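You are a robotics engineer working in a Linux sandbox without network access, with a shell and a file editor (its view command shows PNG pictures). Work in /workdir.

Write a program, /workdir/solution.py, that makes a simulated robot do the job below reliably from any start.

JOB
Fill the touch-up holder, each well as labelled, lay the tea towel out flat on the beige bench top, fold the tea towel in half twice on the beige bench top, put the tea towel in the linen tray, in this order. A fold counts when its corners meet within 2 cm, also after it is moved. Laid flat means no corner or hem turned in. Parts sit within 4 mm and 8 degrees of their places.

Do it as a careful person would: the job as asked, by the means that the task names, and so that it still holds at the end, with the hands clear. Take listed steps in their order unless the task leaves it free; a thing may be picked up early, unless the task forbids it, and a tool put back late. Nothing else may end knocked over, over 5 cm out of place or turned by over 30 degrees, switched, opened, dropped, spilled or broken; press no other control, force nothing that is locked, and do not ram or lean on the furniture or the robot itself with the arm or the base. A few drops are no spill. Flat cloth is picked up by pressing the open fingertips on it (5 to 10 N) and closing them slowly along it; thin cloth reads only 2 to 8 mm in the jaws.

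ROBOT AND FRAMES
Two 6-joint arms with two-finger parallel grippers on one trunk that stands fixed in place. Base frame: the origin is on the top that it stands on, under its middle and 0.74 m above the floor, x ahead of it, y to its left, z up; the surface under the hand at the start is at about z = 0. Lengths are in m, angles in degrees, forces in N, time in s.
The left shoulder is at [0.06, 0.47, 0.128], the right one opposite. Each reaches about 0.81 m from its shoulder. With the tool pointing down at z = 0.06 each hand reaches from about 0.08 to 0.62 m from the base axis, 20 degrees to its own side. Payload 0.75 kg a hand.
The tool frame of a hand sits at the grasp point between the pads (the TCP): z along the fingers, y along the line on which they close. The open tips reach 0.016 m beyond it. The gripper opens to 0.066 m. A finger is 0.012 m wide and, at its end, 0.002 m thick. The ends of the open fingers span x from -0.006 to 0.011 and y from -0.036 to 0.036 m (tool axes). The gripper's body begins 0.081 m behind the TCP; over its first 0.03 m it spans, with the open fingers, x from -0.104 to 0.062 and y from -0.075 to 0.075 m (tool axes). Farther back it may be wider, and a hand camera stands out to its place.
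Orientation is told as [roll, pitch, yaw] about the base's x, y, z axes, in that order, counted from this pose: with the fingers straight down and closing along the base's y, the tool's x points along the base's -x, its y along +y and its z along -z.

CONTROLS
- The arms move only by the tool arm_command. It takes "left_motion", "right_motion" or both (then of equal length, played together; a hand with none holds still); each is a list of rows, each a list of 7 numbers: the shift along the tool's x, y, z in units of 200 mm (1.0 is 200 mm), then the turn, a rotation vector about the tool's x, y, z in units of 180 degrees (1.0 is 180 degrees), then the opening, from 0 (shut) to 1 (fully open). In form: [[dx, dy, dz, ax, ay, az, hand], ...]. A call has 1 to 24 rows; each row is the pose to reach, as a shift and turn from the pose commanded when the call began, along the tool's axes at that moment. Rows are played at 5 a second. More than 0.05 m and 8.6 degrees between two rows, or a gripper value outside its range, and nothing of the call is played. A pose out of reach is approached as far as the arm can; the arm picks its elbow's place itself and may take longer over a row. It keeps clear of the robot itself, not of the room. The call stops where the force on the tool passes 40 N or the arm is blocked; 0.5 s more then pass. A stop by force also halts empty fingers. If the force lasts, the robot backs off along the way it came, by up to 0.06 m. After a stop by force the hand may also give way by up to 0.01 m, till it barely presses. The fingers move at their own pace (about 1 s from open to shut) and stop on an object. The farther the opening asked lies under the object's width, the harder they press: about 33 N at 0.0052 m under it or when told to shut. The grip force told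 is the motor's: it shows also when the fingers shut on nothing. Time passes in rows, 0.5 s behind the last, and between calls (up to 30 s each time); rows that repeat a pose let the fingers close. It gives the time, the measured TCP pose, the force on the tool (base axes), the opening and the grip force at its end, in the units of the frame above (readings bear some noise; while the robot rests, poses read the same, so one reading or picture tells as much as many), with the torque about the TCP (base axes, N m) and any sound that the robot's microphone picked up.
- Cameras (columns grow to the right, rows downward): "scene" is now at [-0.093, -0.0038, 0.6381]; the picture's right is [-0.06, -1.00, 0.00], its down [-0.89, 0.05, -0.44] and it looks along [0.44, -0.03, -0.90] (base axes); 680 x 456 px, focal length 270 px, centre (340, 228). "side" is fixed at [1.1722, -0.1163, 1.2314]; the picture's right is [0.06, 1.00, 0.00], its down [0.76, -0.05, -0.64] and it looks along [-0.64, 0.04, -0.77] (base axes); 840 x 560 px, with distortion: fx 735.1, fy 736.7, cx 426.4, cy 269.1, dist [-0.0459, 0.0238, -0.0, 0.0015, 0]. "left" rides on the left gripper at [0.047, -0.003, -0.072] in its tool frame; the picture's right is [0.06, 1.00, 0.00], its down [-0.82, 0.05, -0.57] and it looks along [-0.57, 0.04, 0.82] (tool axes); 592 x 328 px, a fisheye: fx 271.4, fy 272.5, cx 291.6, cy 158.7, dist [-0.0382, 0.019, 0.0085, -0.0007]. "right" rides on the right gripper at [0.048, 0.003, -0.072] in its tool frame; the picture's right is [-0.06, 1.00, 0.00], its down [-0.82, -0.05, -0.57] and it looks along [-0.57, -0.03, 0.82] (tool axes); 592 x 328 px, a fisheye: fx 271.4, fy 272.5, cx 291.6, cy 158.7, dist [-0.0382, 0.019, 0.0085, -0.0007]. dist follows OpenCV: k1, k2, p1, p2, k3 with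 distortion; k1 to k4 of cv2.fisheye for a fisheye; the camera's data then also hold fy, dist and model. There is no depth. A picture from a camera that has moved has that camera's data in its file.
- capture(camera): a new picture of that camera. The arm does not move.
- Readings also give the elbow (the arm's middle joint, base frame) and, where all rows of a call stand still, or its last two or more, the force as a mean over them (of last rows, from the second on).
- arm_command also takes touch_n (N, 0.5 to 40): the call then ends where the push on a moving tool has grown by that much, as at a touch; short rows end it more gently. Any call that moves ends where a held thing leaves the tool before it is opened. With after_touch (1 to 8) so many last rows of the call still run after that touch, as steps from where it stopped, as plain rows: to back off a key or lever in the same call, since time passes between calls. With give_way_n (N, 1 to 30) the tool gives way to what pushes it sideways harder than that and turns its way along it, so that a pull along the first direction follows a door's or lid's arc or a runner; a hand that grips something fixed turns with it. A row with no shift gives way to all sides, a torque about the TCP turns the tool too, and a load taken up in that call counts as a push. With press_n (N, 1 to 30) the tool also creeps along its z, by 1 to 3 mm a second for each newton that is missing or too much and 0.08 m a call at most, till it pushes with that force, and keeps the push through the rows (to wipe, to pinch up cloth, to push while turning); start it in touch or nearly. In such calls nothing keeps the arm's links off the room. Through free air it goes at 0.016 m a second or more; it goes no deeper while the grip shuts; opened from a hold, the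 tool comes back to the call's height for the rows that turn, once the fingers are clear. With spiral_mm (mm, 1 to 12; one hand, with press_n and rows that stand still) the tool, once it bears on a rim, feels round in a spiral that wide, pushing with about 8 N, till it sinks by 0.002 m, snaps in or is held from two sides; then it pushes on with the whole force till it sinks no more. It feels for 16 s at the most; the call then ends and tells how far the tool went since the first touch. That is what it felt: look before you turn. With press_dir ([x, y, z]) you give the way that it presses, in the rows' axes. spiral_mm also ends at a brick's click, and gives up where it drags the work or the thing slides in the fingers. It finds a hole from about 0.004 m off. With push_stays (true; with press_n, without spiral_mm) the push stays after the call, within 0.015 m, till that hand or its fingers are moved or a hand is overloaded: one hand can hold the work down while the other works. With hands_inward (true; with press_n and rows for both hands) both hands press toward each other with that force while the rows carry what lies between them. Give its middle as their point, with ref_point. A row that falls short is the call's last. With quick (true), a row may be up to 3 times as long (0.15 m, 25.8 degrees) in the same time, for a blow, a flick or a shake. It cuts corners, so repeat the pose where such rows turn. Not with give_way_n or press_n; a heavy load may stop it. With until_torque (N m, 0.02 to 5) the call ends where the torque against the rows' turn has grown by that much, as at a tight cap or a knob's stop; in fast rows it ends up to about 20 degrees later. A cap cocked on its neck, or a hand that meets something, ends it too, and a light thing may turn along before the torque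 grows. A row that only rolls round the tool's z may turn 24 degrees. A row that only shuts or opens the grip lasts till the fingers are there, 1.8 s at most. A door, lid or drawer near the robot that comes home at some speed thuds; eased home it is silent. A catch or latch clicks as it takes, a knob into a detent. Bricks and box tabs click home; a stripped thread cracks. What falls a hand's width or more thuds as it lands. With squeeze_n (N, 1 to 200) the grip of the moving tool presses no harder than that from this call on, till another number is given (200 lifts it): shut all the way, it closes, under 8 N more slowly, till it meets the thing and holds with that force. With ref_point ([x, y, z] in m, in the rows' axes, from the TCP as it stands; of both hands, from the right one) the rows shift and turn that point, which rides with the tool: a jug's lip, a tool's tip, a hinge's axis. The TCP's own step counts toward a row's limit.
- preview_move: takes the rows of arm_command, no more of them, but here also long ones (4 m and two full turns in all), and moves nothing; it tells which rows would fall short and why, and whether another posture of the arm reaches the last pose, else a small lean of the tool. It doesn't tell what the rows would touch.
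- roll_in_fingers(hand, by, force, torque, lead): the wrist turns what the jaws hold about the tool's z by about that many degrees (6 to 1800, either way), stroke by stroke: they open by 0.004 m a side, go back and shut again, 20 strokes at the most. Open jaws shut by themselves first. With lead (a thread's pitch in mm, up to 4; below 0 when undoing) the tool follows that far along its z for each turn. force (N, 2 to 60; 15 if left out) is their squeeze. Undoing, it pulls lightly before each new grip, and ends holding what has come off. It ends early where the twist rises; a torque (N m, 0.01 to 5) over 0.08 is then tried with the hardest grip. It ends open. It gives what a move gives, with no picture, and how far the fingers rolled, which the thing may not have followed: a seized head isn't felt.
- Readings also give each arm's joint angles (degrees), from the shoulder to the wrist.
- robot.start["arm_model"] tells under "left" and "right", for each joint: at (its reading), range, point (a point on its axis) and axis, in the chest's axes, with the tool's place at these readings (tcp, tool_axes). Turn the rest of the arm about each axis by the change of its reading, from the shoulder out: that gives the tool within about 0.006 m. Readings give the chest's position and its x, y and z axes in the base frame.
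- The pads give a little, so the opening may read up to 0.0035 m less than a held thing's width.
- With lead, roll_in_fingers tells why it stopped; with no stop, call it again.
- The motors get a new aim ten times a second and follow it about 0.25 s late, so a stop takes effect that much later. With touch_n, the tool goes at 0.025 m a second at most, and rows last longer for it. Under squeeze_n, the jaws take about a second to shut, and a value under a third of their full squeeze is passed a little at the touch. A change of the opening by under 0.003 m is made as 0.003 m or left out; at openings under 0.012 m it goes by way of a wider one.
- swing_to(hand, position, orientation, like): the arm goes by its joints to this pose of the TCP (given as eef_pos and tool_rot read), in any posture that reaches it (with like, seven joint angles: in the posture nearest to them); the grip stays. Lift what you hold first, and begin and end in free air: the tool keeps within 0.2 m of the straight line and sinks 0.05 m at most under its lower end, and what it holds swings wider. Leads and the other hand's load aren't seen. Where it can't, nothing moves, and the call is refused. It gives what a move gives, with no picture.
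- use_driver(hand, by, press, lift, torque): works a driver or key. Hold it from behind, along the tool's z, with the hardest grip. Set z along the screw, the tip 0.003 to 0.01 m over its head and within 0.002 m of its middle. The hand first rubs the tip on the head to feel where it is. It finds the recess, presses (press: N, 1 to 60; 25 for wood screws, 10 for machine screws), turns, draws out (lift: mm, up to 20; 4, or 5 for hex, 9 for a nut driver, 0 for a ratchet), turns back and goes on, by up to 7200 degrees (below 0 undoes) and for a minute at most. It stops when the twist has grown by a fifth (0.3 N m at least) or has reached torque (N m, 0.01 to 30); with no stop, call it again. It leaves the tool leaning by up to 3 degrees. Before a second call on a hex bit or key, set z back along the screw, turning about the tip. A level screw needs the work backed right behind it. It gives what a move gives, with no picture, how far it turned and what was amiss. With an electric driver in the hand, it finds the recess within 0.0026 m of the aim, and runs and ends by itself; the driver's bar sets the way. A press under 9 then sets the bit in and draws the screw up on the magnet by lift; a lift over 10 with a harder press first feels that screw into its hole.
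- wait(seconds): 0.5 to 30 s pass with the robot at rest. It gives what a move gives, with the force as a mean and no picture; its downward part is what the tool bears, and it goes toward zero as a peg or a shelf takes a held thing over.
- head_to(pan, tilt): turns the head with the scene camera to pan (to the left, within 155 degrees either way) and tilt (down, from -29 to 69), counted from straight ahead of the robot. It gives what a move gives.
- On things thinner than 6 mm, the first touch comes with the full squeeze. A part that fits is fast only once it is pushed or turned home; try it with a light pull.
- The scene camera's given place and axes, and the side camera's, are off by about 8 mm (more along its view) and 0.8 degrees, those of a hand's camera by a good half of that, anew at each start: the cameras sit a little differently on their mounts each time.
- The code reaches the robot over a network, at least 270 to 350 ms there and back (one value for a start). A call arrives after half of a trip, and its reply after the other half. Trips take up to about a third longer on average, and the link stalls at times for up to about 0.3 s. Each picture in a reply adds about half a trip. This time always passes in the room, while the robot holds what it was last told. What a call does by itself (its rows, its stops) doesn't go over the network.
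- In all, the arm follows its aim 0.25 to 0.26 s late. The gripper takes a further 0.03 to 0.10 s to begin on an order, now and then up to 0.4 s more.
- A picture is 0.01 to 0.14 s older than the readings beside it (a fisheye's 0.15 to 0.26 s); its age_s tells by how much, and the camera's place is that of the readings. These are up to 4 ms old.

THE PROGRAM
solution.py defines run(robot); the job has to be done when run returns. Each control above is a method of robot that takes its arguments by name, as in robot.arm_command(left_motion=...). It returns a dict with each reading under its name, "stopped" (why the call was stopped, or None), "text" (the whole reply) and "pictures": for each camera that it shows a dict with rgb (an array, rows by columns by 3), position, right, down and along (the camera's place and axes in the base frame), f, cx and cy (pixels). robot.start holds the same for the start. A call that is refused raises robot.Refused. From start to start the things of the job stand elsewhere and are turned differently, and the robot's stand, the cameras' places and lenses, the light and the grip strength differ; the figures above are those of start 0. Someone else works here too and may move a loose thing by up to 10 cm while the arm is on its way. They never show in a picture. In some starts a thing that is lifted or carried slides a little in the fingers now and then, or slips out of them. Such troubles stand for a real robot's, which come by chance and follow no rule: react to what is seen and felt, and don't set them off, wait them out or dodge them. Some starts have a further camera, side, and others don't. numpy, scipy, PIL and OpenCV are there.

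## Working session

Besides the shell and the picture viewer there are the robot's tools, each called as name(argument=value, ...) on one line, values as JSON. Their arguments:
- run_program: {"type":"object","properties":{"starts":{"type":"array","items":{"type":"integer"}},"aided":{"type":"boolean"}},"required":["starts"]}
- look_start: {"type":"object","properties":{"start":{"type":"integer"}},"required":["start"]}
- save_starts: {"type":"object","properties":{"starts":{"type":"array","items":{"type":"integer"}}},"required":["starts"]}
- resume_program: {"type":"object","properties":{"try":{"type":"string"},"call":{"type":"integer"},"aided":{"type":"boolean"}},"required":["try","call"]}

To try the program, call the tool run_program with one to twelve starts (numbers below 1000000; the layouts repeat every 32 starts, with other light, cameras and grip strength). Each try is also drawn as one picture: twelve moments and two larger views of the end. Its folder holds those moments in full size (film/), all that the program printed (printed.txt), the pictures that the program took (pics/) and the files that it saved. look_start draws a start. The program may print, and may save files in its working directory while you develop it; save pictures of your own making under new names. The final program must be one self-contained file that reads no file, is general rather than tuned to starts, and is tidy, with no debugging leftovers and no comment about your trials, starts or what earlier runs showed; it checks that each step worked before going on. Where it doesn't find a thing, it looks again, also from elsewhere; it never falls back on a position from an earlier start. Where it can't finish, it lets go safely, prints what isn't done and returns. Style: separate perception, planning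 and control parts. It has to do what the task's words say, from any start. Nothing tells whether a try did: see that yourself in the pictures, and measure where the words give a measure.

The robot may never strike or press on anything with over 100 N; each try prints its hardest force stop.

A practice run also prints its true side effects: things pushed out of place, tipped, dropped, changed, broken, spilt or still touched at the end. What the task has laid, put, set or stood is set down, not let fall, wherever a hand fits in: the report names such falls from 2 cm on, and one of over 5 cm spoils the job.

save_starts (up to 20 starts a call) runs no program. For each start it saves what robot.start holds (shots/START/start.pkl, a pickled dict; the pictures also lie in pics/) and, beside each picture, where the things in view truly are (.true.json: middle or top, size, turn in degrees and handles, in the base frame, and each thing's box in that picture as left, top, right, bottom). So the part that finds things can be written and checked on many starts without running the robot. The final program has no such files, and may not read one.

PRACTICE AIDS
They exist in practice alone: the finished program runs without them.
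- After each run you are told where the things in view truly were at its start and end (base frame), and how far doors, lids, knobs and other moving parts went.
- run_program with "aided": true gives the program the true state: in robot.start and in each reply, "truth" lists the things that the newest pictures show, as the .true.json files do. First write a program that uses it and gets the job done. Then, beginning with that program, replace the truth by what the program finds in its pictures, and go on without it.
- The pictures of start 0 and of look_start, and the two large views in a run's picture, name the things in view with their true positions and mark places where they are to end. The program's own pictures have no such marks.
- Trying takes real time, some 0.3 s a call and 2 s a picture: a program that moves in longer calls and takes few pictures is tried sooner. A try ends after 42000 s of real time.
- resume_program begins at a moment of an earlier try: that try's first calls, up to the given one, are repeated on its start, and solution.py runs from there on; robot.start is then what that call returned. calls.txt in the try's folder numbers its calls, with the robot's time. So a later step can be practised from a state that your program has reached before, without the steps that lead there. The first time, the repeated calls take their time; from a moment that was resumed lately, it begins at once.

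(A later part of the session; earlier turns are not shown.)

```bash
cd /workdir && cat src/31_plan_towel.py
```

```text
# ======================================================================================
# Planning: where the hands go with the towel
# ======================================================================================

Hand = namedtuple("Hand", "kinematics pose")
LEAST_ROOM = 0.008
HOVER = 0.035


class Room(Obstacles):
    """The filled holder, the tray and the robot's stand; lane is the y of the free way between holder and tray."""

    def __init__(self, arms, holder, tray):
        super().__init__(arms, holder, {kind: seat_in(holder, kind) for kind in KINDS})
        self.tray = tray
        self.holder_edge = holder_parts(holder)[0][:, 1].min()
        self.lane = (self.holder_edge + tray_parts(tray)[0][:, 1].max()) / 2 - 0.005

    def clearance(self, points):
        local = (points - self.tray.p) @ self.tray.R
        from_rim = np.abs((np.abs(local[:, :2]) - TRAY_HALF).max(axis=1)) - 0.002
        from_tray = np.hypot(np.maximum(from_rim, 0), np.maximum(local[:, 2] - TRAY_HEIGHT, 0))
        return min(super().clearance(points), from_tray.min())

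    def in_tray(self, points, inset=0.0):
        local = (at(points, 0.0) - self.tray.p) @ self.tray.R
        return (np.abs(local[..., :2]) < TRAY_HALF - inset).all(axis=-1)

    def for_hand(self, kinematics, pose, gap):
        """The clearance of a hand from the obstacles, of its body from the bench and of its arm from the post."""
        return min(self.clearance(placed(pose, hand_skin(round(gap, 3)))),
                   placed(pose, np.vstack(hand_parts()))[:, 2].min(),
                   length(link_points(kinematics, pose)[:, :2]).min() - POST_RADIUS - 0.04)

    def for_route(self, kinematics, route, gap=0.0, margin=0.05):
        """The least clearance along a route; below zero where the arm cannot follow it."""
        if any(kinematics.margin(pose) < margin for pose in route):
            return -1.0
        if np.abs(np.diff([kinematics.inverse(pose)[5] for pose in route])).max(initial=0.0) > np.pi:
            return -1.0
        return min(self.for_hand(kinematics, pose, gap) for pose in route)


def link_points(kinematics, pose):
    elbow, wrist, _ = kinematics.links(kinematics.inverse(pose))
    return np.vstack([np.linspace(kinematics.shoulder, elbow, 6), np.linspace(elbow, wrist, 7)])


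@functools.lru_cache(maxsize=1)
def hand_tree():
    return cKDTree(hand_skin(0.04))


def apart(a, b):
    """How far two hands and their arms are from each other, up to a few centimetres."""
    def from_hand(points, hand, reach):
        return min(hand_tree().query((points - hand.pose.p) @ hand.pose.R, distance_upper_bound=reach)[0].min(), reach)

    links_a, links_b = link_points(*a), link_points(*b)
    return min(from_hand(placed(a.pose, hand_skin(0.04)[::3]), b, 0.06),
               from_hand(links_a, b, 0.11) - 0.05, from_hand(links_b, a, 0.11) - 0.05,
               length(links_a[:, None] - links_b).min() - 0.10)


def reaching(kinematics, tip, R):
    """The pose with the fingertips at a point, leaning outward from orientation R as little as the reach allows."""
    axis = at(-left_of(direction(kinematics.azimuth(tip))), 0.0)
    poses = [tool_at(tip, R)]
    for lean in np.arange(0.03, 1.9, 0.03):
        if kinematics.margin(poses[-1]) > 0.13:
            return poses[-1]
        poses.append(tool_at(tip, turn(axis * lean) @ R))
    return max(poses, key=kinematics.margin)


def in_steps(poses, step=0.04):
    """The way from the first pose through the others, in short steps."""
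    steps = []
    for a, b in zip(poses, poses[1:]):
        count = int(max(length(b.p - a.p) / step, length(turn_between(a.R, b.R)) / 0.25)) + 1
        steps += [blend(a, b, t) for t in np.arange(1, count + 1) / count]
    return steps


def plan_transfer(room, hand, goal, gap, other):
    """A route for an empty hand over the cloth and the obstacles, clear of the other hand."""
    kinematics, start = hand

    def lifted(pose, height):
        return reaching(kinematics, at(tip_of(pose), max(height, tip_of(pose)[2])), pose.R)

    def over(height, detour):
        top, end = lifted(start, height), lifted(moved(goal, at(unit(goal.p - other.pose.p) * detour, 0.0)), height)
        first, last = kinematics.inverse(top), kinematics.inverse(end)
        return [kinematics.forward(joints) for joints in np.linspace(first, last, 9)] + [blend(end, goal, 0.5), goal]

    def clearance(route):
        return min(0.035, *(room.for_hand(kinematics, pose, gap) for pose in route[1:-2]),
                   *(apart(Hand(kinematics, pose), other) + 0.01 for pose in route[1:]))

    if length((goal.p - start.p)[:2]) < 0.06 and length(turn_between(start.R, goal.R)) < 0.5:
        return [raised(start, max(start.p[2], min(goal.p[2], start.p[2] + 0.03))), goal]
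    best = None
    for height, detour in itertools.product((0.11, 0.15, 0.20), (0.0, 0.04, 0.08)):
        route = over(height, detour)
        free = clearance(route)
        if best is None or free > best[0] + 0.003:
            best = (free, route)
        if free >= 0.035:
            break
    if best[0] < 0.02: log('   tight transfer %.3f' % best[0])  # dev
    return best[1]


def pinch_poses(kinematics, room, spot, across, gap, slack=0):
    """Poses with both fingertips at the height of a spot, closing along a direction give or take some degrees.

    They come with their costs, the cheapest first.
    """
    azimuth = kinematics.azimuth(spot)
    options = []
    for skew, flip, lean in itertools.product(range(-slack, slack + 1, 15), (-90, 90), range(-35, 36, 5)):
        yaw = heading(across) + np.radians(skew + flip)
        cost = np.radians(1.5 * abs(skew) + abs(lean)) + 0.05 * abs(wrap(yaw - azimuth))
        options.append((cost, tool_at(spot, pointing_down(yaw, np.radians(lean)))))
    for cost, pose in sorted(options, key=lambda option: option[0]):
        if room.for_route(kinematics, [pose, moved(pose, 0.06 * UP)], gap, margin=0.11) > LEAST_ROOM:
            yield cost, pose


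def plan_pinch(kinematics, room, spot, across, gap, slack=0, other=None):
    """The best pose for a pinch, or None."""
    poses = (pose for _, pose in pinch_poses(kinematics, room, spot, across, gap, slack))
    return next((pose for pose in poses if other is None or apart(Hand(kinematics, pose), other) > 0.015), None)


def plan_look(kinematics, room, point, yaw, distance):
    """A pose from which the hand camera sees a point from above, at about this yaw or half a turn from it; or None."""
    azimuth = kinematics.azimuth(point)
    yaws = sorted((yaw, yaw + np.pi), key=lambda each: abs(wrap(each - azimuth)) - 0.9 * (each == yaw))
    poses = (looking_at(point, pointing_down(each, lean, azimuth), distance)
             for each in yaws for lean in np.arange(0.0, 1.1, 0.04))
    return next((pose for pose in poses if room.for_route(kinematics, [pose], FULL_GAP, margin=0.08) > 0.02), None)


def holding_route(hand, tips, turned=0.0):
    """Upright poses that take the fingertips through some points while the hand's yaw changes by an angle."""
    kinematics, start = hand
    corners = np.vstack([tip_of(start), tips])
    points = np.vstack([np.linspace(a, b, 4)[1:] for a, b in zip(corners, corners[1:])])
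    first, last = kinematics.azimuth(corners[0]), kinematics.azimuth(corners[-1])
    roll = wrap(yaw_of(start.R) - first)
    rolls = np.linspace(roll, np.clip(roll + turned - wrap(last - first), -2.6, 2.6), len(points) + 1)[1:]
    return [reaching(kinematics, point, pointing_down(kinematics.azimuth(point) + roll))
            for point, roll in zip(points, rolls)]


def plan_hoist(hand):
    """A route that raises the fingertips so high that the other hand fits under the hanging towel."""
    kinematics, start = hand
    low, top = tip_of(start), np.array([0.225, -0.11 * kinematics.mirror, 0.68])
    first, last = kinematics.azimuth(low), kinematics.azimuth(top)
    tips = [low + 0.06 * UP, (low + top) / 2 + 0.04 * UP, top]
    return holding_route(hand, tips, wrap(last - first) - wrap(yaw_of(start.R) - first))


def level_pose(kinematics, point, before=0.0, aside=0.0, dip=0.0):
    """A pose with the fingers about level and the camera under them, at a point or some way before it."""
    R = pointing_down(np.radians(105) * kinematics.mirror, np.pi / 2 - dip)
    return Pose(point + aside * kinematics.mirror * R[:, 1] - at(before * unit(R[:2, 2]), 0.0), R)


def plan_spread(room, hands, span):
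    """Routes that bring two holding hands side by side, a span apart and leaning toward each other."""
    routes = []
    for (kinematics, start), side in zip(hands, (1, -1)):
        tip = np.array([0.33, room.lane + side * span / 2, 0.37])
        goal = reaching(kinematics, tip, pointing_down(-side * np.pi / 2, np.interp(span, (0.2, 0.4), (0.8, 0.3))))
        joints = np.linspace(kinematics.inverse(start), kinematics.inverse(goal), 13)[1:]
        tips = np.linspace(tip_of(start), tip, 13)[1:]
        routes.append([tool_at(point, kinematics.forward(q).R) for point, q in zip(tips, joints)])
    return routes


def pair_routes(hands, middles, shares=None, span=None):
    """Routes for the left and the right hand on which their middle goes through some points.

    By the given share of the way at each point, the line between them is turned to run along y.
    """
    line = tip_of(hands[0].pose) - tip_of(hands[1].pose)
    turned = 0.0 if shares is None else wrap(np.pi / 2 - heading(line))
    shares = np.zeros(len(middles)) if shares is None else np.array(shares)
    halves = at(direction(heading(line) + turned * shares) * (span or length(line[:2])) / 2, 0.0)
    return [holding_route(hand, np.array(middles) + side * halves, turned) for hand, side in zip(hands, (1, -1))]


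def plan_hem_lift(room, hands, way):
    """Routes that raise a held hem to where it hangs free, ready to be laid out toward +x (way 1) or -x (way -1)."""
    middle = (tip_of(hands[0].pose) + tip_of(hands[1].pose))[:2] / 2
    shares, heights = np.array([0.15, 0.4, 0.8, 1.0]), np.array([0.08, 0.17, 0.28, 0.33])
    options = []
    for x in (0.125, 0.145, 0.17) if way > 0 else (0.49, 0.47, 0.44):
        middles = at(middle + shares[:, None] * ([x, room.lane] - middle), heights)
        options.append(pair_routes(hands, middles, [0.1, 0.4, 0.9, 1.0]))
        if all(room.for_route(hand.kinematics, route[-3:]) > 0.02 for hand, route in zip(hands, options[-1])):
            break
    return options[-1]


def plan_lay(room, hands, end, top):
    """Poses for two hands that lay hanging cloth out from a height, stopping short of the right arm's foot.

    They sink slowly at first, so that its lower corners slide on the bench and are not turned under.
    """
    start = np.mean([tip_of(hand.pose) for hand in hands], axis=0)[:2]
    shares, heights = np.array([(0.0, 1.0), (0.36, 0.76), (0.64, 0.57), (0.83, 0.38), (0.95, 0.21), (1.0, 0.145)]).T
    options = []
    for shift in np.arange(5)[:, None] * [0.015, 0.01]:
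        middles = at(start + shares[:, None] * (shift + end - start), heights * top)
        routes = [route[2::3] for route in pair_routes(hands, middles)]
        clearance = min(room.for_route(hand.kinematics, route[-3:]) for hand, route in zip(hands, routes))
        options.append((min(clearance, 0.014) - 0.02 * shift[0], routes))
    return max(options, key=lambda option: option[0])[1]


def plan_stroke(kinematics, room, tip, outward):
    """Poses for shut fingers that stroke along a hem toward its corner; None if they do not fit."""
    start = at(tip.p + 0.022 * tip.inward, 0.001)
    pose = plan_pinch(kinematics, room, at(start[:2] + 0.016 * outward, 0.001), outward, 0.0, 90)
    return pose and [moved(pose, at(-back * outward, 0.0)) for back in (0.016, 0.0)]


Fold = namedtuple("Fold", "hang inset gap least_gaps tilts")
FIRST_FOLD = Fold(hang=0.127, inset=0.016, gap=0.050, least_gaps=(0.001, 0.001), tilts=[(14, 45), (24, 45)])
SECOND_FOLD = Fold(hang=0.197, inset=0.012, gap=0.054, least_gaps=(0.0034, 0.001), tilts=[(30, 30), (38, 30), (46, 30)])
FoldPlan = namedtuple("FoldPlan", "ends pinches base lift lay")


def edge_frame(xy, z, way, tilt=0.0):
    """The frame of a held edge that travels along a way, with the hands leaning ahead of it."""
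    return Pose(at(xy, z), about_z(heading(way)) @ about_y(tilt))


def fold_frames(fold, end, first_tilt, last_tilt):
    """Frames for a fold's edge from where the cloth hangs free to where it lies, after being drawn toward -x."""
    way, hang = np.array([-1.0, 0.0]), fold.hang
    course = [(hang + 0.11, hang + 0.018, 0.0), (hang + 0.07, hang - 0.008, 0.0), (hang - 0.02, hang - 0.045, 0.3),
              (0.04, 0.038, 1.0), (0.012, 0.017, 1.0), (0.0, 0.011, 1.0)]
    return [edge_frame(end - before * way, z, way, np.radians(first_tilt + share * (last_tilt - first_tilt)))
            for before, z, share in course]


def fold_ends(room, fold):
    """Places where a fold's edge may be laid down: in the lane if it is long, or else between the two arms."""
    if fold is FIRST_FOLD:
        nearest = 0.21 + 0.5 * max(-0.07 - room.lane, 0.0)
        return box((nearest, nearest + 0.025), (room.lane, room.lane + 0.015))
    return box((0.178, 0.163), min(-0.01, room.holder_edge - 0.135) + np.array([0.0, 0.015]))


def plan_fold(arms, room, fold, ends):
    """How both hands pinch a fold's line near its ends (left, right), lift it and lay it down; None if they cannot."""
    line, middle = unit(ends[0] - ends[1]), ends.mean(axis=0)
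    base = edge_frame(middle, 0.001, left_of(line))
    spots = at(ends + fold.inset * np.array([-line, line]), 0.001)
    options = [list(pinch_poses(kinematics, room, spot, left_of(line), fold.gap))
               for kinematics, spot in zip(arms, spots)]
    for tilts, end in itertools.product(fold.tilts, fold_ends(room, fold)):
        lay = fold_frames(fold, end, *tilts)
        hanging = moved(lay[0], 0.012 * UP)
        free = Pose(np.array([middle[0], (middle[1] + end[1]) / 2, hanging.p[2]]), blend(base, hanging, 0.3).R)
        lift = [raised(base, 0.03), free, hanging]
        frames = [base] + in_steps([base] + lift + lay, 0.08)
        routes = []
        for kinematics, poses in zip(arms, options):
            own = ((cost, [compose(frame, relative(base, pose)) for frame in frames]) for cost, pose in poses)
            routes.append([(cost, route) for cost, route in own if room.for_route(kinematics, route) > LEAST_ROOM])
        for (_, left), (_, right) in sorted(itertools.product(*routes), key=lambda pair: pair[0][0] + pair[1][0]):
            if all(apart(Hand(arms[0], a), Hand(arms[1], b)) > 0.02 for a, b in zip(left, right)):
                log('   fold plan', tilts, end, [np.degrees([np.arccos(-g.R[2, 2]), yaw_of(g.R)]).round() for g in (left[0], right[0])], 'room', [round(room.for_route(k, r), 3) for k, r in zip(arms, (left, right))], 'margin', [round(min(map(k.margin, r)), 2) for k, r in zip(arms, (left, right))])  # dev
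                return FoldPlan(ends, (left[0], right[0]), base, in_steps(lift), in_steps(lay))
    return None


def place_for_second_fold(room):
    """Where the once-folded towel lies best: along x, and far enough from the holder for the left hand to lean."""
    return flat_pose((0.31, min(-0.02, room.holder_edge - 0.21)), np.pi)


def plan_slide(kinematics, now, goal, contact):
    """Poses for shut fingers that rest on a point of a flat piece and take it along from one pose to another."""
    frames = [now] + in_steps([now, goal], 0.05)
    points = [placed(frame, at(contact * (1 + 0.02 * i / len(frames)), 0.003)) for i, frame in enumerate(frames)]
    turned = np.linspace(0, turn_between(now.R, goal.R)[2], len(frames))
    first, last = kinematics.azimuth(points[0]), kinematics.azimuth(points[-1])
    yaw = first + wrap(last - first - turned[-1]) / 2
    return [reaching(kinematics, point, pointing_down(yaw + angle)) for point, angle in zip(points, turned)]


SCOOP_GAP = 0.04
SCOOP_TILT = np.radians(45)
Scoop = namedtuple("Scoop", "before under shut")


def plan_scoop(kinematics, room, nose, outward):
    """How the lower finger slides on the bench under a fold's edge and the upper one shuts on it; or None."""
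    yaw = min((heading(outward) + side * np.pi / 2 for side in (-1, 1)),
              key=lambda yaw: abs(wrap(yaw - kinematics.azimuth(nose))))
    R = pointing_down(yaw, SCOOP_TILT, heading(-outward))
    to_lower_tip = -np.sign(R[2, 1]) * R[:, 1] * SCOOP_GAP / 2
    before, under = (tool_at(at(nose + ahead * outward, 0.0) - to_lower_tip, R) for ahead in (0.02, -0.022))
    fits = room.for_route(kinematics, [moved(before, 0.06 * UP), before, under], SCOOP_GAP, margin=0.1) > 0.012
    return Scoop(before, under, moved(under, to_lower_tip)) if fits else None


def plan_carry(hand, tray, outward):
    """Routes that lift a scooped packet, take it beyond the tray's far rim, and lay it in over that rim."""
    kinematics, start = hand
    nose, hang, way = tip_of(start)[:2], SECOND_FOLD.hang, -tray.R[:2, 0]
    hold = relative(edge_frame(nose, tip_of(start)[2], outward, SCOOP_TILT), start)
    rim = tray.p[:2] - TRAY_HALF[0] * way

    def pose(xy, z, way):
        poses = [compose(edge_frame(xy, z, way, tilt), hold) for tilt in np.radians(np.arange(22, 61, 4))]
        return next((pose for pose in poses if kinematics.margin(moved(pose, 0.02 * UP)) > 0.1), poses[-1])

    high = hang + 0.075
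    lift = [moved(start, 0.025 * UP)] + [pose(nose - back * outward, z, outward)
                                         for back, z in ((0.03, 0.12), (0.09, hang), (0.11, high))]
    course = [(-0.045, hang + 0.012), (0.02, hang + 0.012), (0.055, hang - 0.003), (0.085, hang - 0.038),
              (0.107, hang - 0.072), (0.14, hang - 0.095), (0.2, 0.056), (TRAY_HALF[0] + 0.088, 0.022)]
    return lift, pose(rim - 0.045 * way, high, way), [pose(rim + inside * way, z, way) for inside, z in course]
```

```bash
cd /workdir && cat src/40_control.py src/41_control_cloth.py
```

```text
# ======================================================================================
# Control: moving the arms and taking pictures
# ======================================================================================

ROW_TIME = 0.2
MAX_ROWS = 24
MAX_STEP = 0.045
MAX_TURN = np.radians(8.0)


class Trouble(Exception):
    """A step could not be done."""


class Arm:
    """One arm's latest readings and the pose that it was last told to take."""

    def __init__(self, side, reply):
        self.side = side
        self.kinematics = Kinematics(side)
        self.note(reply)
        self.command, self.command_known = self.read, False
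        self.told_gap = min(self.gap, FULL_GAP)
        self.mount = None

    def note(self, reply):
        def reading(name):
            return np.array(reply[self.side + "_" + name], float)

        R = Rotation.from_euler("xyz", reading("tool_rot"), degrees=True).as_matrix() @ FINGERS_DOWN
        self.read = Pose(reading("eef_pos"), R)
        self.angles = reading("joint angles")
        self.joints = self.kinematics.from_readings(self.angles)
        self.gap = float(reading("finger_gap"))
        self.force, self.torque = reading("contact_force"), reading("ft_torque")

    @property
    def pose(self):
        """Where the tool truly is."""
        return self.kinematics.true_pose(self.read, self.joints)

    @property
    def aim(self):
        """Where the tool would truly be if it followed its command exactly."""
        return self.kinematics.true_pose(self.command, self.kinematics.inverse(self.command))

    @property
    def tip(self):
        return tip_of(self.pose)

    @property
    def down(self):
        """The way down in the axes of the next call's rows."""
        return (-UP @ self.command.R).tolist()

    def parts(self):
        return arm_parts(self.kinematics, self.joints + self.kinematics.joint_errors, self.gap)

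    def rows(self, poses, gaps):
        steps = [relative(self.command, pose) for pose in poses]
        return [[*(step.p / 0.2).tolist(), *(Rotation.from_matrix(step.R).as_rotvec() / np.pi).tolist(),
                 float(np.clip(gap / FULL_GAP, 0, 1))] for step, gap in zip(steps, gaps)]


def timed(routes, speed):
    """Poses, one a row, along routes of equally many corners that are to be travelled together."""
    def rows_needed(a, b):
        return max(length(b.p - a.p) / min(speed * ROW_TIME, MAX_STEP), length(turn_between(a.R, b.R)) / MAX_TURN)

    needs = np.max([[rows_needed(a, b) for a, b in zip(route, route[1:])] for route in routes], axis=0)
    reached = np.append(0.0, np.cumsum(needs + 1e-6))
    count = int(np.ceil(reached[-1]))
    places = np.interp(np.arange(1, count + 1) / count * reached[-1], reached, np.arange(len(reached)))
    legs = np.minimum(places.astype(int), len(needs) - 1)
    return [[blend(route[leg], route[leg + 1], place - leg) for leg, place in zip(legs, places)] for route in routes]


class Rig:
    """The robot's controls, in true poses."""

    def __init__(self, robot):
        self.robot = robot
        self.left, self.right = self.arms = [Arm(side, robot.start) for side in ("left", "right")]
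        self.head_mount = Pose(np.zeros(3), np.eye(3))
        self.bench_colours = defaultdict(list)
        DEV['robot'] = robot; DEV['rig'] = self  # dev

    def call(self, control, **arguments):
        DEV['calls'] += 1  # dev
        try:
            reply = getattr(self.robot, control)(**arguments)
        except self.robot.Refused as refusal:
            log('   REFUSED', control, refusal)  # dev
            raise Trouble(f"the robot refused a call: {refusal}") from None
        if "left_eef_pos" in reply:
            for arm in self.arms:
                arm.note(reply)
        DEV['t'] = reply.get('t', DEV['t']); DEV['reply'] = reply  # dev
        if reply.get('truth'): DEV.setdefault('truth', {}).update({t['name']: t for t in reply['truth']})  # dev
        if reply['stopped']: log('   stopped:', reply['stopped'])  # dev
        return reply

    def play(self, tracks, gaps, **options):
        """Plays each arm's poses (as read) with its openings; returns why it stopped early, if it did."""
        count = len(next(iter(tracks.values())))
        size = int(np.ceil(count / np.ceil(count / MAX_ROWS)))
        for first in range(0, count, size):
            part = slice(first, first + size)
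            motions = {arm.side + "_motion": arm.rows(poses[part], gaps[arm][part]) for arm, poses in tracks.items()}
            reply = self.call("arm_command", **motions, **options)
            stopped = reply["stopped"] or next((key for key in reply if "out of reach" in key), None)
            if stopped and not reply["stopped"]: log('   SHORT', stopped, reply[stopped])  # dev
            for arm, poses in tracks.items():
                arm.command, arm.told_gap = poses[part][-1], gaps[arm][part][-1]
                if stopped or "press_n" in options:
                    arm.command, arm.command_known = arm.read, False
            if stopped:
                return stopped
        return None

    def travel(self, routes, speed=0.22, gap=None, rest=0, **options):
        """Takes each arm through its true poses; rest rows at the end stand still."""
        tracks = timed([[arm.command] + [arm.kinematics.read_pose(pose) for pose in route]
                        for arm, route in routes.items()], speed)
        tracks = {arm: track + track[-1:] * rest for arm, track in zip(routes, tracks)}
        gaps = {arm: [arm.told_gap if gap is None else gap] * len(track) for arm, track in tracks.items()}
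        return self.play(tracks, gaps, **options)

    def move(self, arm, *route, **options):
        return self.travel({arm: route}, **options)

    def shift(self, arm, offset, **options):
        """Moves the command by an offset in base axes."""
        aim = arm.aim
        return self.move(arm, Pose(aim.p + offset, aim.R), **options)

    def home_in(self, arm, goal, **options):
        """Moves so that the tool itself comes to the goal, if it trails its command as it does now."""
        aim, pose = arm.aim, arm.pose
        return self.move(arm, Pose(goal.p + aim.p - pose.p, aim.R @ pose.R.T @ goal.R), **options)

    def grip(self, arms, gap, rows=1, **options):
        """Takes the fingers to a gap, evenly over some rows."""
        gaps = {arm: np.linspace(min(arm.gap, FULL_GAP), gap, rows + 1)[1:] for arm in arms}
        return self.play({arm: [arm.command] * rows for arm in arms}, gaps, **options)

    def swing(self, arm, pose):
        """Goes to a nearby pose by the joints, which also makes the command known again."""
        read = arm.kinematics.read_pose(pose)
        orientation = Rotation.from_matrix(read.R @ FINGERS_DOWN).as_euler("xyz", degrees=True)
        stopped = self.call("swing_to", hand=arm.side, position=read.p.tolist(), orientation=orientation.tolist(),
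                            like=arm.angles.tolist())["stopped"]
        arm.command, arm.command_known = (arm.read, False) if stopped else (read, True)
        return stopped

    def regain_command(self, arm):
        if not arm.command_known:
            with contextlib.suppress(Trouble):
                self.swing(arm, arm.aim)

    def capture(self, camera):
        return View(self.call("capture", camera=camera)["pictures"][camera])

    def _balanced(self, view, camera, bare_bench):
        """Sets a view's colours by the bench in it if that lies bare, or else by the camera's earlier pictures."""
        earlier = self.bench_colours[camera]
        bench = bench_colour_in(view) if bare_bench or not earlier else None
        if bench is None:
            bench = np.median(earlier or [BENCH_COLOUR], axis=0)
        else:
            earlier.append(bench)
        balance(view, bench)
        DEV['view'] = view  # dev
        return view

    def look(self, arm, bare_bench=True):
        """A picture from an arm's hand camera, with the robot's own parts marked as in the way."""
        view = self.capture(arm.side)
        view.pose = compose(arm.pose, arm.mount or relative(arm.read, view.given))
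        block(view, [placed(arm.pose, part) for part in finger_parts(arm.gap)], margin=4)
        block(view, self.other(arm).parts())
        return self._balanced(view, arm.side, bare_bench)

    def overview(self, bare_bench=True):
        """A picture from the head camera, with the arms marked as in the way."""
        view = self.capture("scene")
        view.pose = compose(view.given, self.head_mount)
        block(view, self.left.parts() + self.right.parts())
        return self._balanced(view, "scene", bare_bench)

    def other(self, arm):
        return self.right if arm is self.left else self.left


# ======================================================================================
# Control: touching, pinching and laying cloth
# ======================================================================================

EMPTY_GAP = 0.0009


class ClothHands:
    """The moves of the two hands on cloth."""

    def __init__(self, rig):
        self.rig, self.room = rig, None

    @staticmethod
    def hand(arm):
        return Hand(arm.kinematics, arm.aim)

    def both(self):
        return [self.hand(arm) for arm in self.rig.arms]

    def go_to(self, arm, goal, gap):
        """Takes an empty hand to a pose: over the bench if it points down, or else by its joints."""
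        if max(arm.aim.R[2, 2], goal.R[2, 2]) > -0.35:
            route = arc(arm.kinematics, arm.aim, goal, 10)
        else:
            route = plan_transfer(self.room, self.hand(arm), goal, max(gap, arm.gap), self.hand(self.rig.other(arm)))
        stopped = self.rig.move(arm, *route, gap=gap, rest=2)
        self.rig.regain_command(arm)
        if stopped:
            raise Trouble(f"the {arm.side} arm was stopped on its way")

    def park(self, *arms):
        for arm in sorted(arms, key=lambda arm: arm.kinematics.mirror * arm.tip[1]):
            goal = parking_pose(arm.kinematics)
            if length(arm.aim.p - goal.p) > 0.03:
                self.go_to(arm, goal, FULL_GAP)

    def rise(self, arms, height):
        self.rig.travel({arm: [moved(arm.aim, height * UP)] for arm in arms}, speed=0.1, rest=1)
        for arm in arms:
            self.rig.regain_command(arm)

    # Taking hold

    def touch(self, arm, goal):
        """Comes down from over the goal till the fingertips bear."""
        self.rig.home_in(arm, moved(goal, 0.018 * UP), speed=0.05)
        self.rig.home_in(arm, moved(goal, -0.012 * UP), touch_n=5)

    def touch_exactly(self, arm, goal):
        """Touches down, and again while the fingers are off the goal along the line on which they close."""
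        across, shift = goal.R[:, 1], np.zeros(3)
        for attempt in range(4):
            self.touch(arm, moved(goal, shift))
            miss = (arm.tip - tip_of(goal)) @ across
            log('   touch', arm.side, 'miss %.1f' % (miss * 1000), ((arm.tip - tip_of(goal)) * 1000).round(1))  # dev
            if abs(miss) < 0.0018 + 0.0005 * attempt or attempt == 3:
                return
            shift -= 0.8 * miss * across
            self.rise([arm], HOVER)

    def press(self, arm, force, tilt=0.0):
        """Presses the fingertips down, after tilting the line between them by an angle; the push stays."""
        goal = pivoted(arm.command, tip_of(arm.command), np.append(np.zeros(3), tilt * self.tilt_axis(arm.command)))
        self.rig.play({arm: [goal] * 3}, {arm: [arm.told_gap] * 3}, press_n=force, press_dir=arm.down, push_stays=True)

    @staticmethod
    def tilt_axis(pose):
        return unit(np.cross(pose.R[:, 1], UP))

    def level(self, arm, force):
        """Presses, and tilts the hand till both fingertips bear about alike."""
        step, limits, nudge = 0.0, {}, np.radians(0.35)
        hist = []  # dev
        for attempt in range(7):
            self.press(arm, force, step)
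            tilt = np.arcsin(arm.pose.R[2, 1])
            lopsided = -(arm.torque @ self.tilt_axis(arm.pose)) / max(arm.force[2], 3.0) / (arm.gap / 2)
            hist.append('%.2f/%.2f/%.0f' % (np.degrees(tilt), lopsided, arm.force[2]))  # dev
            side, step = np.sign(lopsided), 0.0
            if abs(lopsided) < 0.5:
                if arm.force[2] <= 0.5 * force:
                    continue
                if abs(tilt) < 0.02:
                    break
            limits[side] = tilt
            if len(limits) == 2:
                step = -side * np.clip(np.ptp(list(limits.values())) / 2, 0.002, 0.008)
            else:
                step = -side * max(tilt * side + 0.5 * nudge, nudge * (1 + 0.5 * attempt))
        log('   level', arm.side, *hist, 'at', arm.tip)  # dev

    def shut(self, arms, force):
        """Closes the fingers slowly along the cloth while they press on it."""
        for _ in range(5):
            rows = max(1, int(max(arm.gap for arm in arms) / 0.004))
            way = dict(press_dir=arms[0].down) if len(arms) == 1 else {}
            stopped = self.rig.grip(arms, 0.0, rows=rows, press_n=force, **way)
            if not stopped and max(arm.gap for arm in arms) < 0.01:
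                return

    def catch(self, arm, corner, bite):
        """Comes up round a hanging corner and shuts on it; backs off open if that took nothing."""
        under, around = (level_pose(arm.kinematics, corner + height * UP) for height in (-0.015, bite))
        before = moved(under, -0.1 * under.R[:, 2])
        if min(self.room.for_hand(arm.kinematics, pose, FULL_GAP) for pose in (before, under)) < 0.02:
            return False
        for goal, speed in ((before, 0.2), (under, 0.12), (around, 0.08)):
            self.rig.home_in(arm, goal, speed=speed)
        log('   catch miss', ((arm.pose.p - around.p) @ around.R * 1000).round()); show('catch', self.rig.capture(arm.side).rgb)  # dev
        self.rig.grip([arm], 0.0)
        self.rig.grip([arm], 0.0, rows=2)
        if arm.gap < EMPTY_GAP:
            self.rig.home_in(arm, before, speed=0.06, gap=FULL_GAP)
            return False
        return True

    # Moving with the cloth

    @staticmethod
    def check_carried(arms, stopped):
        if any(arm.gap < EMPTY_GAP for arm in arms):
            raise Trouble("the towel slipped out of the fingers")
        if stopped:
            raise Trouble("an arm was stopped with the towel")

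    def carry(self, routes, speed, rest=0):
        """Takes holding hands along their routes."""
        self.check_carried(routes, self.rig.travel(routes, speed=speed, rest=rest))

    def carry_pair(self, routes, speed, rest=0):
        self.carry(dict(zip(self.rig.arms, routes)), speed, rest)

    def lay(self, routes):
        """Takes holding hands through their poses one by one, making up for how far they sag."""
        for poses in zip(*routes.values()):
            sags = [np.clip(arm.aim.p[2] - arm.pose.p[2], -0.005, 0.035) for arm in routes]
            steps = {arm: [moved(pose, sag * UP)] for arm, pose, sag in zip(routes, poses, sags)}
            stopped = self.rig.travel(steps, speed=0.08)
            if stopped and max(arm.tip[2] for arm in routes) < 0.065:
                return
            self.check_carried(routes, stopped)
            log('     lay', *[(arm.tip * 1000).round() for arm in routes], 'want z %.0f' % (tip_of(poses[0])[2] * 1000), *[arm.gap for arm in routes])  # dev

    def pull_taut(self, step, longest, ease=0.002):
        """Draws the holding hands apart till the cloth holds them back, and eases off; returns their span."""
        left, right = self.rig.arms
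        lags = []
        spans = []  # dev
        while length(left.tip - right.tip) < longest and len(lags) < 25:
            outward = at(unit((left.tip - right.tip)[:2]), 0.0)
            self.carry_pair([[moved(left.aim, step * outward)], [moved(right.aim, -step * outward)]], 0.03, rest=1)
            lags.append((left.command.p - left.read.p - right.command.p + right.read.p) @ outward)
            spans.append(length(left.tip - right.tip))  # dev
            if len(lags) > 2 and lags[-1] - min(lags[1:][-5:]) > 0.9 * step:
                self.carry_pair([[moved(left.aim, -ease * outward)], [moved(right.aim, ease * outward)]], 0.03)
                break
        log('   pull', np.round(spans, 3), np.round(lags, 4) * 1000, left.gap, right.gap)  # dev
        return length(left.tip - right.tip)

    def slide(self, routes, force):
        """Sets shut fingers on the cloth at the start of their routes and drags it along."""
        for arm, route in routes.items():
            self.go_to(arm, moved(route[0], HOVER * UP), 0.0)
        for arm, route in routes.items():
            self.touch(arm, route[0])
        misses = {arm: arm.tip - tip_of(route[0]) for arm, route in routes.items()}
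        for poses in list(zip(*routes.values()))[1:]:
            steps = {arm: [moved(pose, at(misses[arm], arm.tip[2] - tip_of(pose)[2]))] for arm, pose in zip(routes, poses)}
            if self.rig.travel(steps, speed=0.06, press_n=force):
                raise Trouble("an arm was stopped while it slid the towel")
        self.rise(list(routes), 0.04)

    def scoop(self, arm, scoop):
        """Slides the lower finger under a fold's edge and shuts the upper one onto it."""
        self.go_to(arm, moved(scoop.before, HOVER * UP), SCOOP_GAP)
        self.touch(arm, scoop.before)
        self.rig.grip([arm], SCOOP_GAP, rows=3, press_n=2, press_dir=arm.down)
        shares = np.arange(1, 9) / 8
        ahead = at(scoop.under.p - arm.pose.p, 0.0)
        self.rig.play({arm: [moved(arm.command, share * ahead) for share in shares]}, {arm: [SCOOP_GAP] * 8},
                      press_n=2, press_dir=arm.down)
        log('   under', ((arm.pose.p - scoop.under.p) * 1000).round(1))  # dev
        self.rig.play({arm: [moved(arm.command, share * (scoop.shut.p - scoop.under.p)) for share in shares]},
                      {arm: SCOOP_GAP * (1 - shares)})
        self.rig.grip([arm], 0.0, rows=3)

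    # Letting go

    def let_go(self, arms):
        self.rig.grip(arms, 0.05, rows=4)
        self.rise(arms, 0.08)

    def slip_off(self, arm, aside=0.0):
        """Lets go of a fold's edge that lies on the bench, and draws the fingers out of it."""
        self.rig.regain_command(arm)
        self.rig.move(arm, moved(arm.aim, 0.012 * UP), speed=0.01, gap=0.04)
        self.rig.move(arm, moved(arm.aim, aside - 0.04 * arm.aim.R[:, 2]), speed=0.04, rest=1)

    def give_up_hold(self):
        """Lowers whatever the hands still hold onto the lane, and lets go."""
        shut = [arm for arm in self.rig.arms if arm.told_gap == 0]
        routes = {}
        for arm in shut:
            if arm.tip[2] > 0.06 and arm.gap > EMPTY_GAP:
                self.rig.regain_command(arm)
                lane = self.room.lane
                place = np.clip(arm.tip[:2], [0.2, lane - 0.2], [0.4, lane + 0.18])
                routes[arm] = holding_route(self.hand(arm), [at(place, max(0.7 * arm.tip[2], 0.06)), at(place, 0.05)])
        if routes:
            self.rig.travel(routes, speed=0.12)
        if shut:
            self.rig.travel({arm: [moved(arm.aim, 0.012 * UP)] for arm in shut}, speed=0.01, gap=0.04)
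        low = [arm for arm in self.rig.arms if arm.tip[2] < 0.08 or arm in shut]
        if low:
            self.rise(low, 0.05)
```

```bash
cd /workdir && cat exp/h1.py; cat exp/cap.py; cat dev/t73.py; cat dev/ed.py; cat src/00_head.py
```

```text
def run(robot):
    rig=Rig(robot); holder,bench=set_up(rig)
    stock=Stock([a.kinematics for a in rig.arms],holder,bench)
    job=TowelJob(rig,stock); S=job.spreading; hands=job.hands
    try:
        cloth=job.watch.survey(); show('survey',draw_cloth(cloth,cloth.tips()))
        tips=[t for t in cloth.tips() if S.pinch_pose(rig.right,t,S.EAR_PINCHES[0],False)]
        mid=cloth.points.mean(axis=0); tip=min(tips,key=lambda t:0.3*t.p[0]+0.5*t.p[1]-length(t.p-mid)); arm=rig.right
        S.take(arm,tip,False)
        for i in range(3):
            span=S.take_lowest(arm)
            hands.carry_pair(plan_spread(hands.room,hands.both(),span),speed=0.2,rest=2); side_shot(rig,'spread'); show('spreadhead',rig.capture('scene').rgb)
            if i<2: S.drop_end(arm); arm=rig.other(arm)
        S.lay_diagonal(); hands.park(*rig.arms)
        cloth=job.watch.survey(); show('diagonal',draw_cloth(cloth,cloth.tips(),marks=corners())); long_hems(cloth)
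    except Trouble as t:
        log('TROUBLE',t); print(t); side_shot(rig,'trouble'); job.withdraw()
DEV.update(cap=1200, lenient=True)
from t72 import *
import sol
prev=None; ims=[]
for n,v,d in drapes('078*'):
    run='/workdir/runs/078_start'+n.split()[0]
    rows,cols=np.indices(v.blocked.shape); v.blocked=(np.hypot(cols-v.centre[0],rows-v.centre[1])>0.48*592).astype(np.uint8)
    left=v.pose.R[1,2]<0
    Rm=np.array([[0.06 if left else -0.06,1,0],[-0.82,0.05 if left else -0.05,-0.57],[-0.57,0.04 if left else -0.03,0.82]]).T
    tool=Pose(v.pose.p-v.pose.R@Rm.T@CAMERA_PLACE,v.pose.R@Rm.T); block(v,[placed(tool,p) for p in finger_parts(0.066)],10)
    DEV['truth']={'tea towel':{'own_corners':d['truth']}}
    dr=Drape(v,d['top']); low=d['truth'][d['truth'][:,2].argmin()]
    if not len(dr.rays): print(n,'none',low); continue
    if prev and length(prev[0].top-dr.top)<0.002 and length((prev[0].eye-dr.eye)[:2])>0.07 and abs(prev[0].eye[2]-dr.eye[2])<0.03 and int(n[-4:])-prev[2]==2:
        p,miss=lowest_point(prev[0],dr); print(n,'err',((p-low)*1000).round(),'miss %.0f'%(miss*1000),'moved',((low-prev[1])*1000).round(),'over eye %.0f %.0f'%((low[2]-prev[0].eye[2])*1000,(low[2]-dr.eye[2])*1000),'from axis',((low-dr.top)*1000).round())
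        if length(p-low)>0.012:
            for x in (prev[0],dr): im=cv2.resize(x.im,(350,194)); cv2.putText(im,n,(3,14),0,0.5,(255,255,0),1); ims.append(im)
    prev=(dr,low,int(n[-4:]))
montage(ims,4)
def sub(path, old, new, count=1):
    s=open(path).read(); assert old in s, (path, old[:60]); open(path,'w').write(s.replace(old,new,count))
def cut(path, start, end, new):
    s=open(path).read(); i=s.index(start); j=s.index(end,i); open(path,'w').write(s[:i]+new+s[j:])
SEE,PLAN,CTL,CLOTH,JOB=['/workdir/src/'+n for n in ('23_see_towel.py','31_plan_towel.py','40_control.py','41_control_cloth.py','52_towel.py')]
"""Fill the touch-up holder, lay the tea towel flat, fold it twice and put it in the linen tray.

The file has five parts: geometry, perception, planning, control and the job itself.
Lengths are in metres and angles in radians unless a name or a call says degrees.
"""
import contextlib
import copy
import functools
import itertools
from collections import defaultdict, namedtuple

import cv2
import numpy as np
from scipy import ndimage
from scipy.optimize import least_squares
from scipy.spatial import cKDTree
from scipy.spatial.transform import Rotation
import os, pickle, sys, time  # dev
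np.set_printoptions(suppress=True, precision=4, linewidth=200, legacy='1.25')  # dev
DEV = dict(n=0, t=0.0, f=None, calls=0, robot=None)  # dev
def log(*a):  # dev
    if DEV['f'] is None: DEV['f'] = open('log.txt', 'a') if DEV['robot'] else sys.stdout  # dev
    print('[%d %.0f]' % (DEV['calls'], DEV['t']), *[x.item() if isinstance(x, np.generic) else x for x in a], file=DEV['f'], flush=True)  # dev
def dump(name, obj):  # dev
    if DEV['robot']: pickle.dump(obj, open('d%04d_%s.pkl' % (DEV['calls'], name), 'wb'))  # dev
def show(name, rgb):  # dev
    if DEV['robot']: cv2.imwrite('v%04d_%s.jpg' % (DEV['calls'], name), np.ascontiguousarray(rgb[..., ::-1]))  # dev
def show_edges(name, view):  # dev
    im = np.where(view.blocked[..., None] > 0, view.rgb // 2 + np.uint8([40, 0, 0]), view.rgb).astype(np.uint8)  # dev
    im = cv2.resize(im, None, fx=2, fy=2, interpolation=cv2.INTER_CUBIC)  # dev
    for (u, v), ok in zip(*DEV['edges']): cv2.circle(im, (int((u * 2 + .5) * 8), int((v * 2 + .5) * 8)), 8, (0, 255, 0) if ok else (255, 0, 0), -1, shift=3)  # dev
    show(name, im); return im  # dev
def view_state(v): return {k: (tuple(x) if isinstance(x, Pose) else x) for k, x in vars(v).items() if k != 'colour'}  # dev
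```

View /workdir/tmp/a.png

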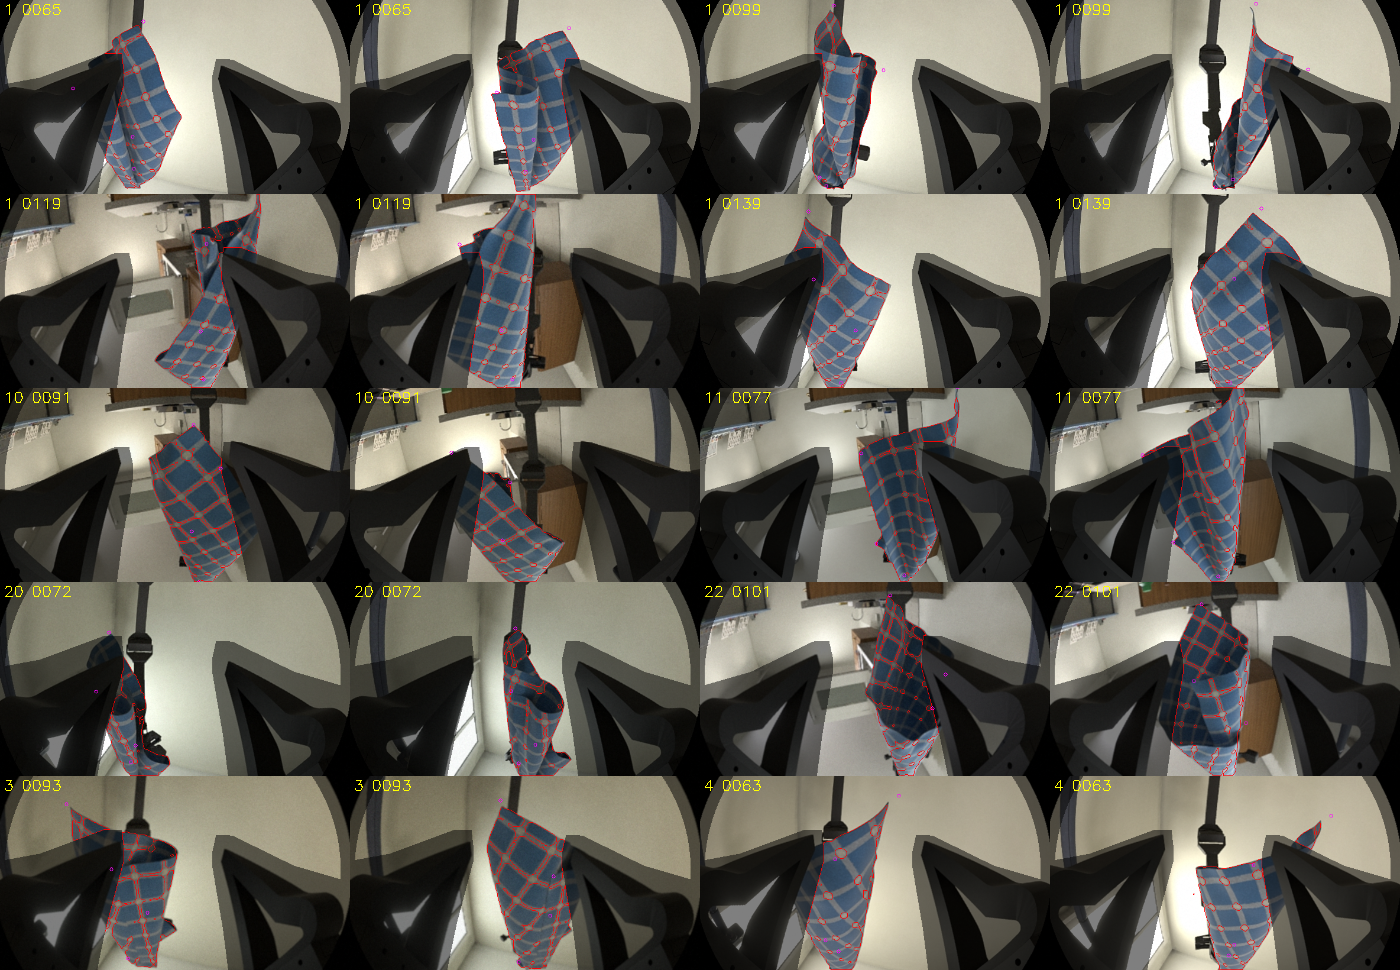

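```bash
cd /workdir && cat src/50_setup.py; grep -n "^def \|^class " src/10_geometry.py src/20_see_base.py src/21_see_holder.py src/30_plan.py; sed -n '/^def finger_parts/,/^def hand_skin/p' src/10_geometry.py; sed -n '/^def block/,/^def /p' src/20_see_base.py
```

```text
# ======================================================================================
# The job: getting the cameras and the arms to agree
# ======================================================================================

HEAD_TILT_DEGREES = 62.0


def park(rig, *arms):
    """Raises the hands and takes them to the sides, out of the head camera's way."""
    def route(arm):
        start = raised(arm.aim, max(arm.aim.p[2], SAFE_HEIGHT + 0.01))
        return [start] + arc(arm.kinematics, start, parking_pose(arm.kinematics))

    rig.travel({arm: route(arm) for arm in arms})
    for arm in arms:
        rig.regain_command(arm)


def measure_mount(rig, arm):
    view = rig.capture(arm.side)
    arm.mount = find_camera_mount(view, relative(arm.read, view.given), arm.gap)
    return arm.mount is not None


def calibrate(rig, holder):
    """Learns the errors of both arms from pictures of the holder; returns the holder's pose."""
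    sightings = []
    for arm in rig.arms:
        poses = calibration_poses(arm.kinematics, at(holder.p, HOLDER_TOP), 7)
        for y in (0.2, 0.3, 0.1):
            rig.move(arm, Pose(np.array([0.28, -y * arm.kinematics.mirror, SAFE_HEIGHT]), pointing_down(0.0)),
                     gap=FULL_GAP)
            if measure_mount(rig, arm):
                break
        else:
            raise Trouble(f"the {arm.side} camera does not show the fingertips")
        mount = arm.mount
        for pose in poses:
            rig.move(arm, pose, rest=1)
            view = rig.look(arm)
            yaws = heading(holder.R[:, 0]) + np.radians(np.arange(-9, 10, 3))
            rough, score = search_holder(view, holder.p, 0.08, yaws, 0.003)
            log('sighting', arm.side, arm.pose.p, (rough.p - holder.p) * 1000, score)  # dev
            camera = camera_against_holder(view, rough, [0.01] * 3 + [0.05] * 3, (7, 5, 3, 2, 1.5))
            show_edges('cal', view)  # dev
            if camera is not None:
                sightings.append(Sighting(arm.kinematics, arm.read, arm.joints, mount, camera))
                holder, solved = solve_calibration(sightings, holder)
                for each in rig.arms:
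                    if each.kinematics in solved:
                        each.kinematics.joint_errors, each.mount = solved[each.kinematics]
        log(arm.side, 'joint errors', np.degrees(arm.kinematics.joint_errors), 'mount', arm.mount.p, 'holder', holder.p, np.degrees(heading(holder.R[:, 0])))  # dev
        park(rig, arm)
    return holder


def line_up_head(rig, view, seen, holder):
    """Corrects the head camera's pose so that it sees the holder where the hands found it."""
    camera = camera_against_holder(view, seen, [0.004, 0.004, 0.012] + [0.012] * 3, (2, 1.5, 1))
    if camera is not None:
        view.pose = compose(holder, camera)
        rig.head_mount = relative(view.given, view.pose)


def find_holder(rig):
    """A picture of the head camera that shows the holder, and the holder's pose in it."""
    for pan in (0.0, 12.0, -8.0):
        rig.call("head_to", pan=pan, tilt=HEAD_TILT_DEGREES)
        view = rig.overview()
        holder = holder_in_overview(view)
        if holder is not None:
            return view, holder
    raise Trouble("the holder was not found")


def set_up(rig):
    """Calibrates on the holder, anew if that is moved meanwhile; returns its pose and the bench's edges."""
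    for arm in rig.arms:
        rig.regain_command(arm)
    park(rig, *rig.arms)
    _, before = find_holder(rig)
    for _ in range(3):
        holder = calibrate(rig, before)
        view, after = find_holder(rig)
        if length(after.p - before.p) < 0.004 and length(turn_between(after.R, before.R)) < 0.03:
            line_up_head(rig, view, after, holder)
            return holder, find_bench(view)
        before = after
    raise Trouble("the holder does not stay in its place")
src/10_geometry.py:16:def unit(v):
src/10_geometry.py:21:def length(v):
src/10_geometry.py:25:def at(xy, z):
src/10_geometry.py:31:def heading(v):
src/10_geometry.py:35:def direction(angle):
src/10_geometry.py:39:def left_of(v):
src/10_geometry.py:43:def wrap(angle, period=2 * np.pi):
src/10_geometry.py:47:def turn(vector):
src/10_geometry.py:51:def turn_between(a, b):
src/10_geometry.py:56:def about_y(a):
src/10_geometry.py:61:def about_z(a):
src/10_geometry.py:66:def pointing_down(yaw, lean=0.0, lean_heading=None):
src/10_geometry.py:73:def blend(a, b, t):
src/10_geometry.py:77:def compose(a, b):
src/10_geometry.py:81:def relative(a, b):
src/10_geometry.py:86:def nudged(pose, shift_and_turn):
src/10_geometry.py:90:def pivoted(pose, pivot, shift_and_turn):
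src/10_geometry.py:96:def flat_pose(xy, yaw=0.0, z=0.0):
src/10_geometry.py:100:def placed(pose, points):
src/10_geometry.py:104:def tip_of(pose):
src/10_geometry.py:109:def tool_at(tip, R):
src/10_geometry.py:113:def moved(pose, offset):
src/10_geometry.py:117:def yaw_of(R):
src/10_geometry.py:123:class Kinematics:
src/10_geometry.py:189:class View:
src/20_see_base.py:12:def ring(radius, z, count=16):
src/20_see_base.py:16:def box(*axes):
src/20_see_base.py:20:def finger_parts(gap):
src/20_see_base.py:31:def hand_parts():
src/20_see_base.py:39:def arm_parts(kinematics, joints, gap):
src/20_see_base.py:48:def foot_parts(kinematics):
src/20_see_base.py:53:def block(view, parts, margin=2):
src/20_see_base.py:61:def bench_colour_in(view):
src/20_see_base.py:76:def balance(view, bench):
src/20_see_base.py:81:def chromaticity(colour):
src/20_see_base.py:86:def likeness(colours, colour, hue_tolerance, darkest=0.55, brightest=1.35):
src/20_see_base.py:94:class Chart:
src/20_see_base.py:118:def blue_tint(colours):
src/20_see_base.py:124:def largest_patch(mask):
src/20_see_base.py:131:def find_bench(view):
src/20_see_base.py:151:def find_edges(view, image, uv, normals, reach):
src/20_see_base.py:172:def fit_edges(view, image, model, spread, reaches, least_rise):
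src/20_see_base.py:196:def fingertip_edges(gap):
src/20_see_base.py:211:def find_camera_mount(view, given_mount, gap):
src/21_see_holder.py:30:def holder_parts(holder):
src/21_see_holder.py:35:def holder_look(xy):
src/21_see_holder.py:44:def holder_features(colours):
src/21_see_holder.py:51:def search_holder(view, centre, reach, yaws, cell):
src/21_see_holder.py:73:def holder_edges(eye):
src/21_see_holder.py:92:def camera_against_holder(view, holder, spread, reaches, share=0.7):
src/21_see_holder.py:117:def holder_seen_from(view, camera):
src/21_see_holder.py:129:def solve_calibration(sightings, holder):
src/30_plan.py:12:def parking_pose(kinematics):
src/30_plan.py:16:def looking_at(point, R, distance):
src/30_plan.py:21:def calibration_poses(kinematics, point, count):
src/30_plan.py:37:def arc(kinematics, start, goal, pieces=6, roll_delay=1.0):
src/30_plan.py:45:def raised(pose, z):
src/30_plan.py:49:def skin(corners, spacing=0.008):
src/30_plan.py:60:def hand_skin(gap):
src/30_plan.py:64:class Obstacles:
src/30_plan.py:98:def grip_height(kind):
src/30_plan.py:103:def best_hand_pose(kinematics, obstacles, options, gap):
src/30_plan.py:118:def tool_for(held, bottom, R):
src/30_plan.py:125:def plan_setting(kinematics, obstacles, kind, held, bottom):
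src/30_plan.py:132:def plan_grasp(kinematics, obstacles, kind, container, seat):
src/30_plan.py:146:def free_spot(kinematics, obstacles):
src/30_plan.py:153:def plan_righting(kinematics, obstacles, kind, container):
src/30_plan.py:172:def plan_setting_aside(kinematics, obstacles, kind, held):
src/30_plan.py:184:def plan_crossing(kinematics, obstacles, points, start, goal):
def block(view, parts, margin=2):
    """Marks these convex bodies, grown by a margin in pixels, as hiding what lies behind."""
    mask = np.zeros_like(view.blocked)
    for part in parts:
        mask |= view.outline_of(part)
    view.blocked |= cv2.dilate(mask, np.ones((2 * margin + 1,) * 2, np.uint8))


def bench_colour_in(view):
```

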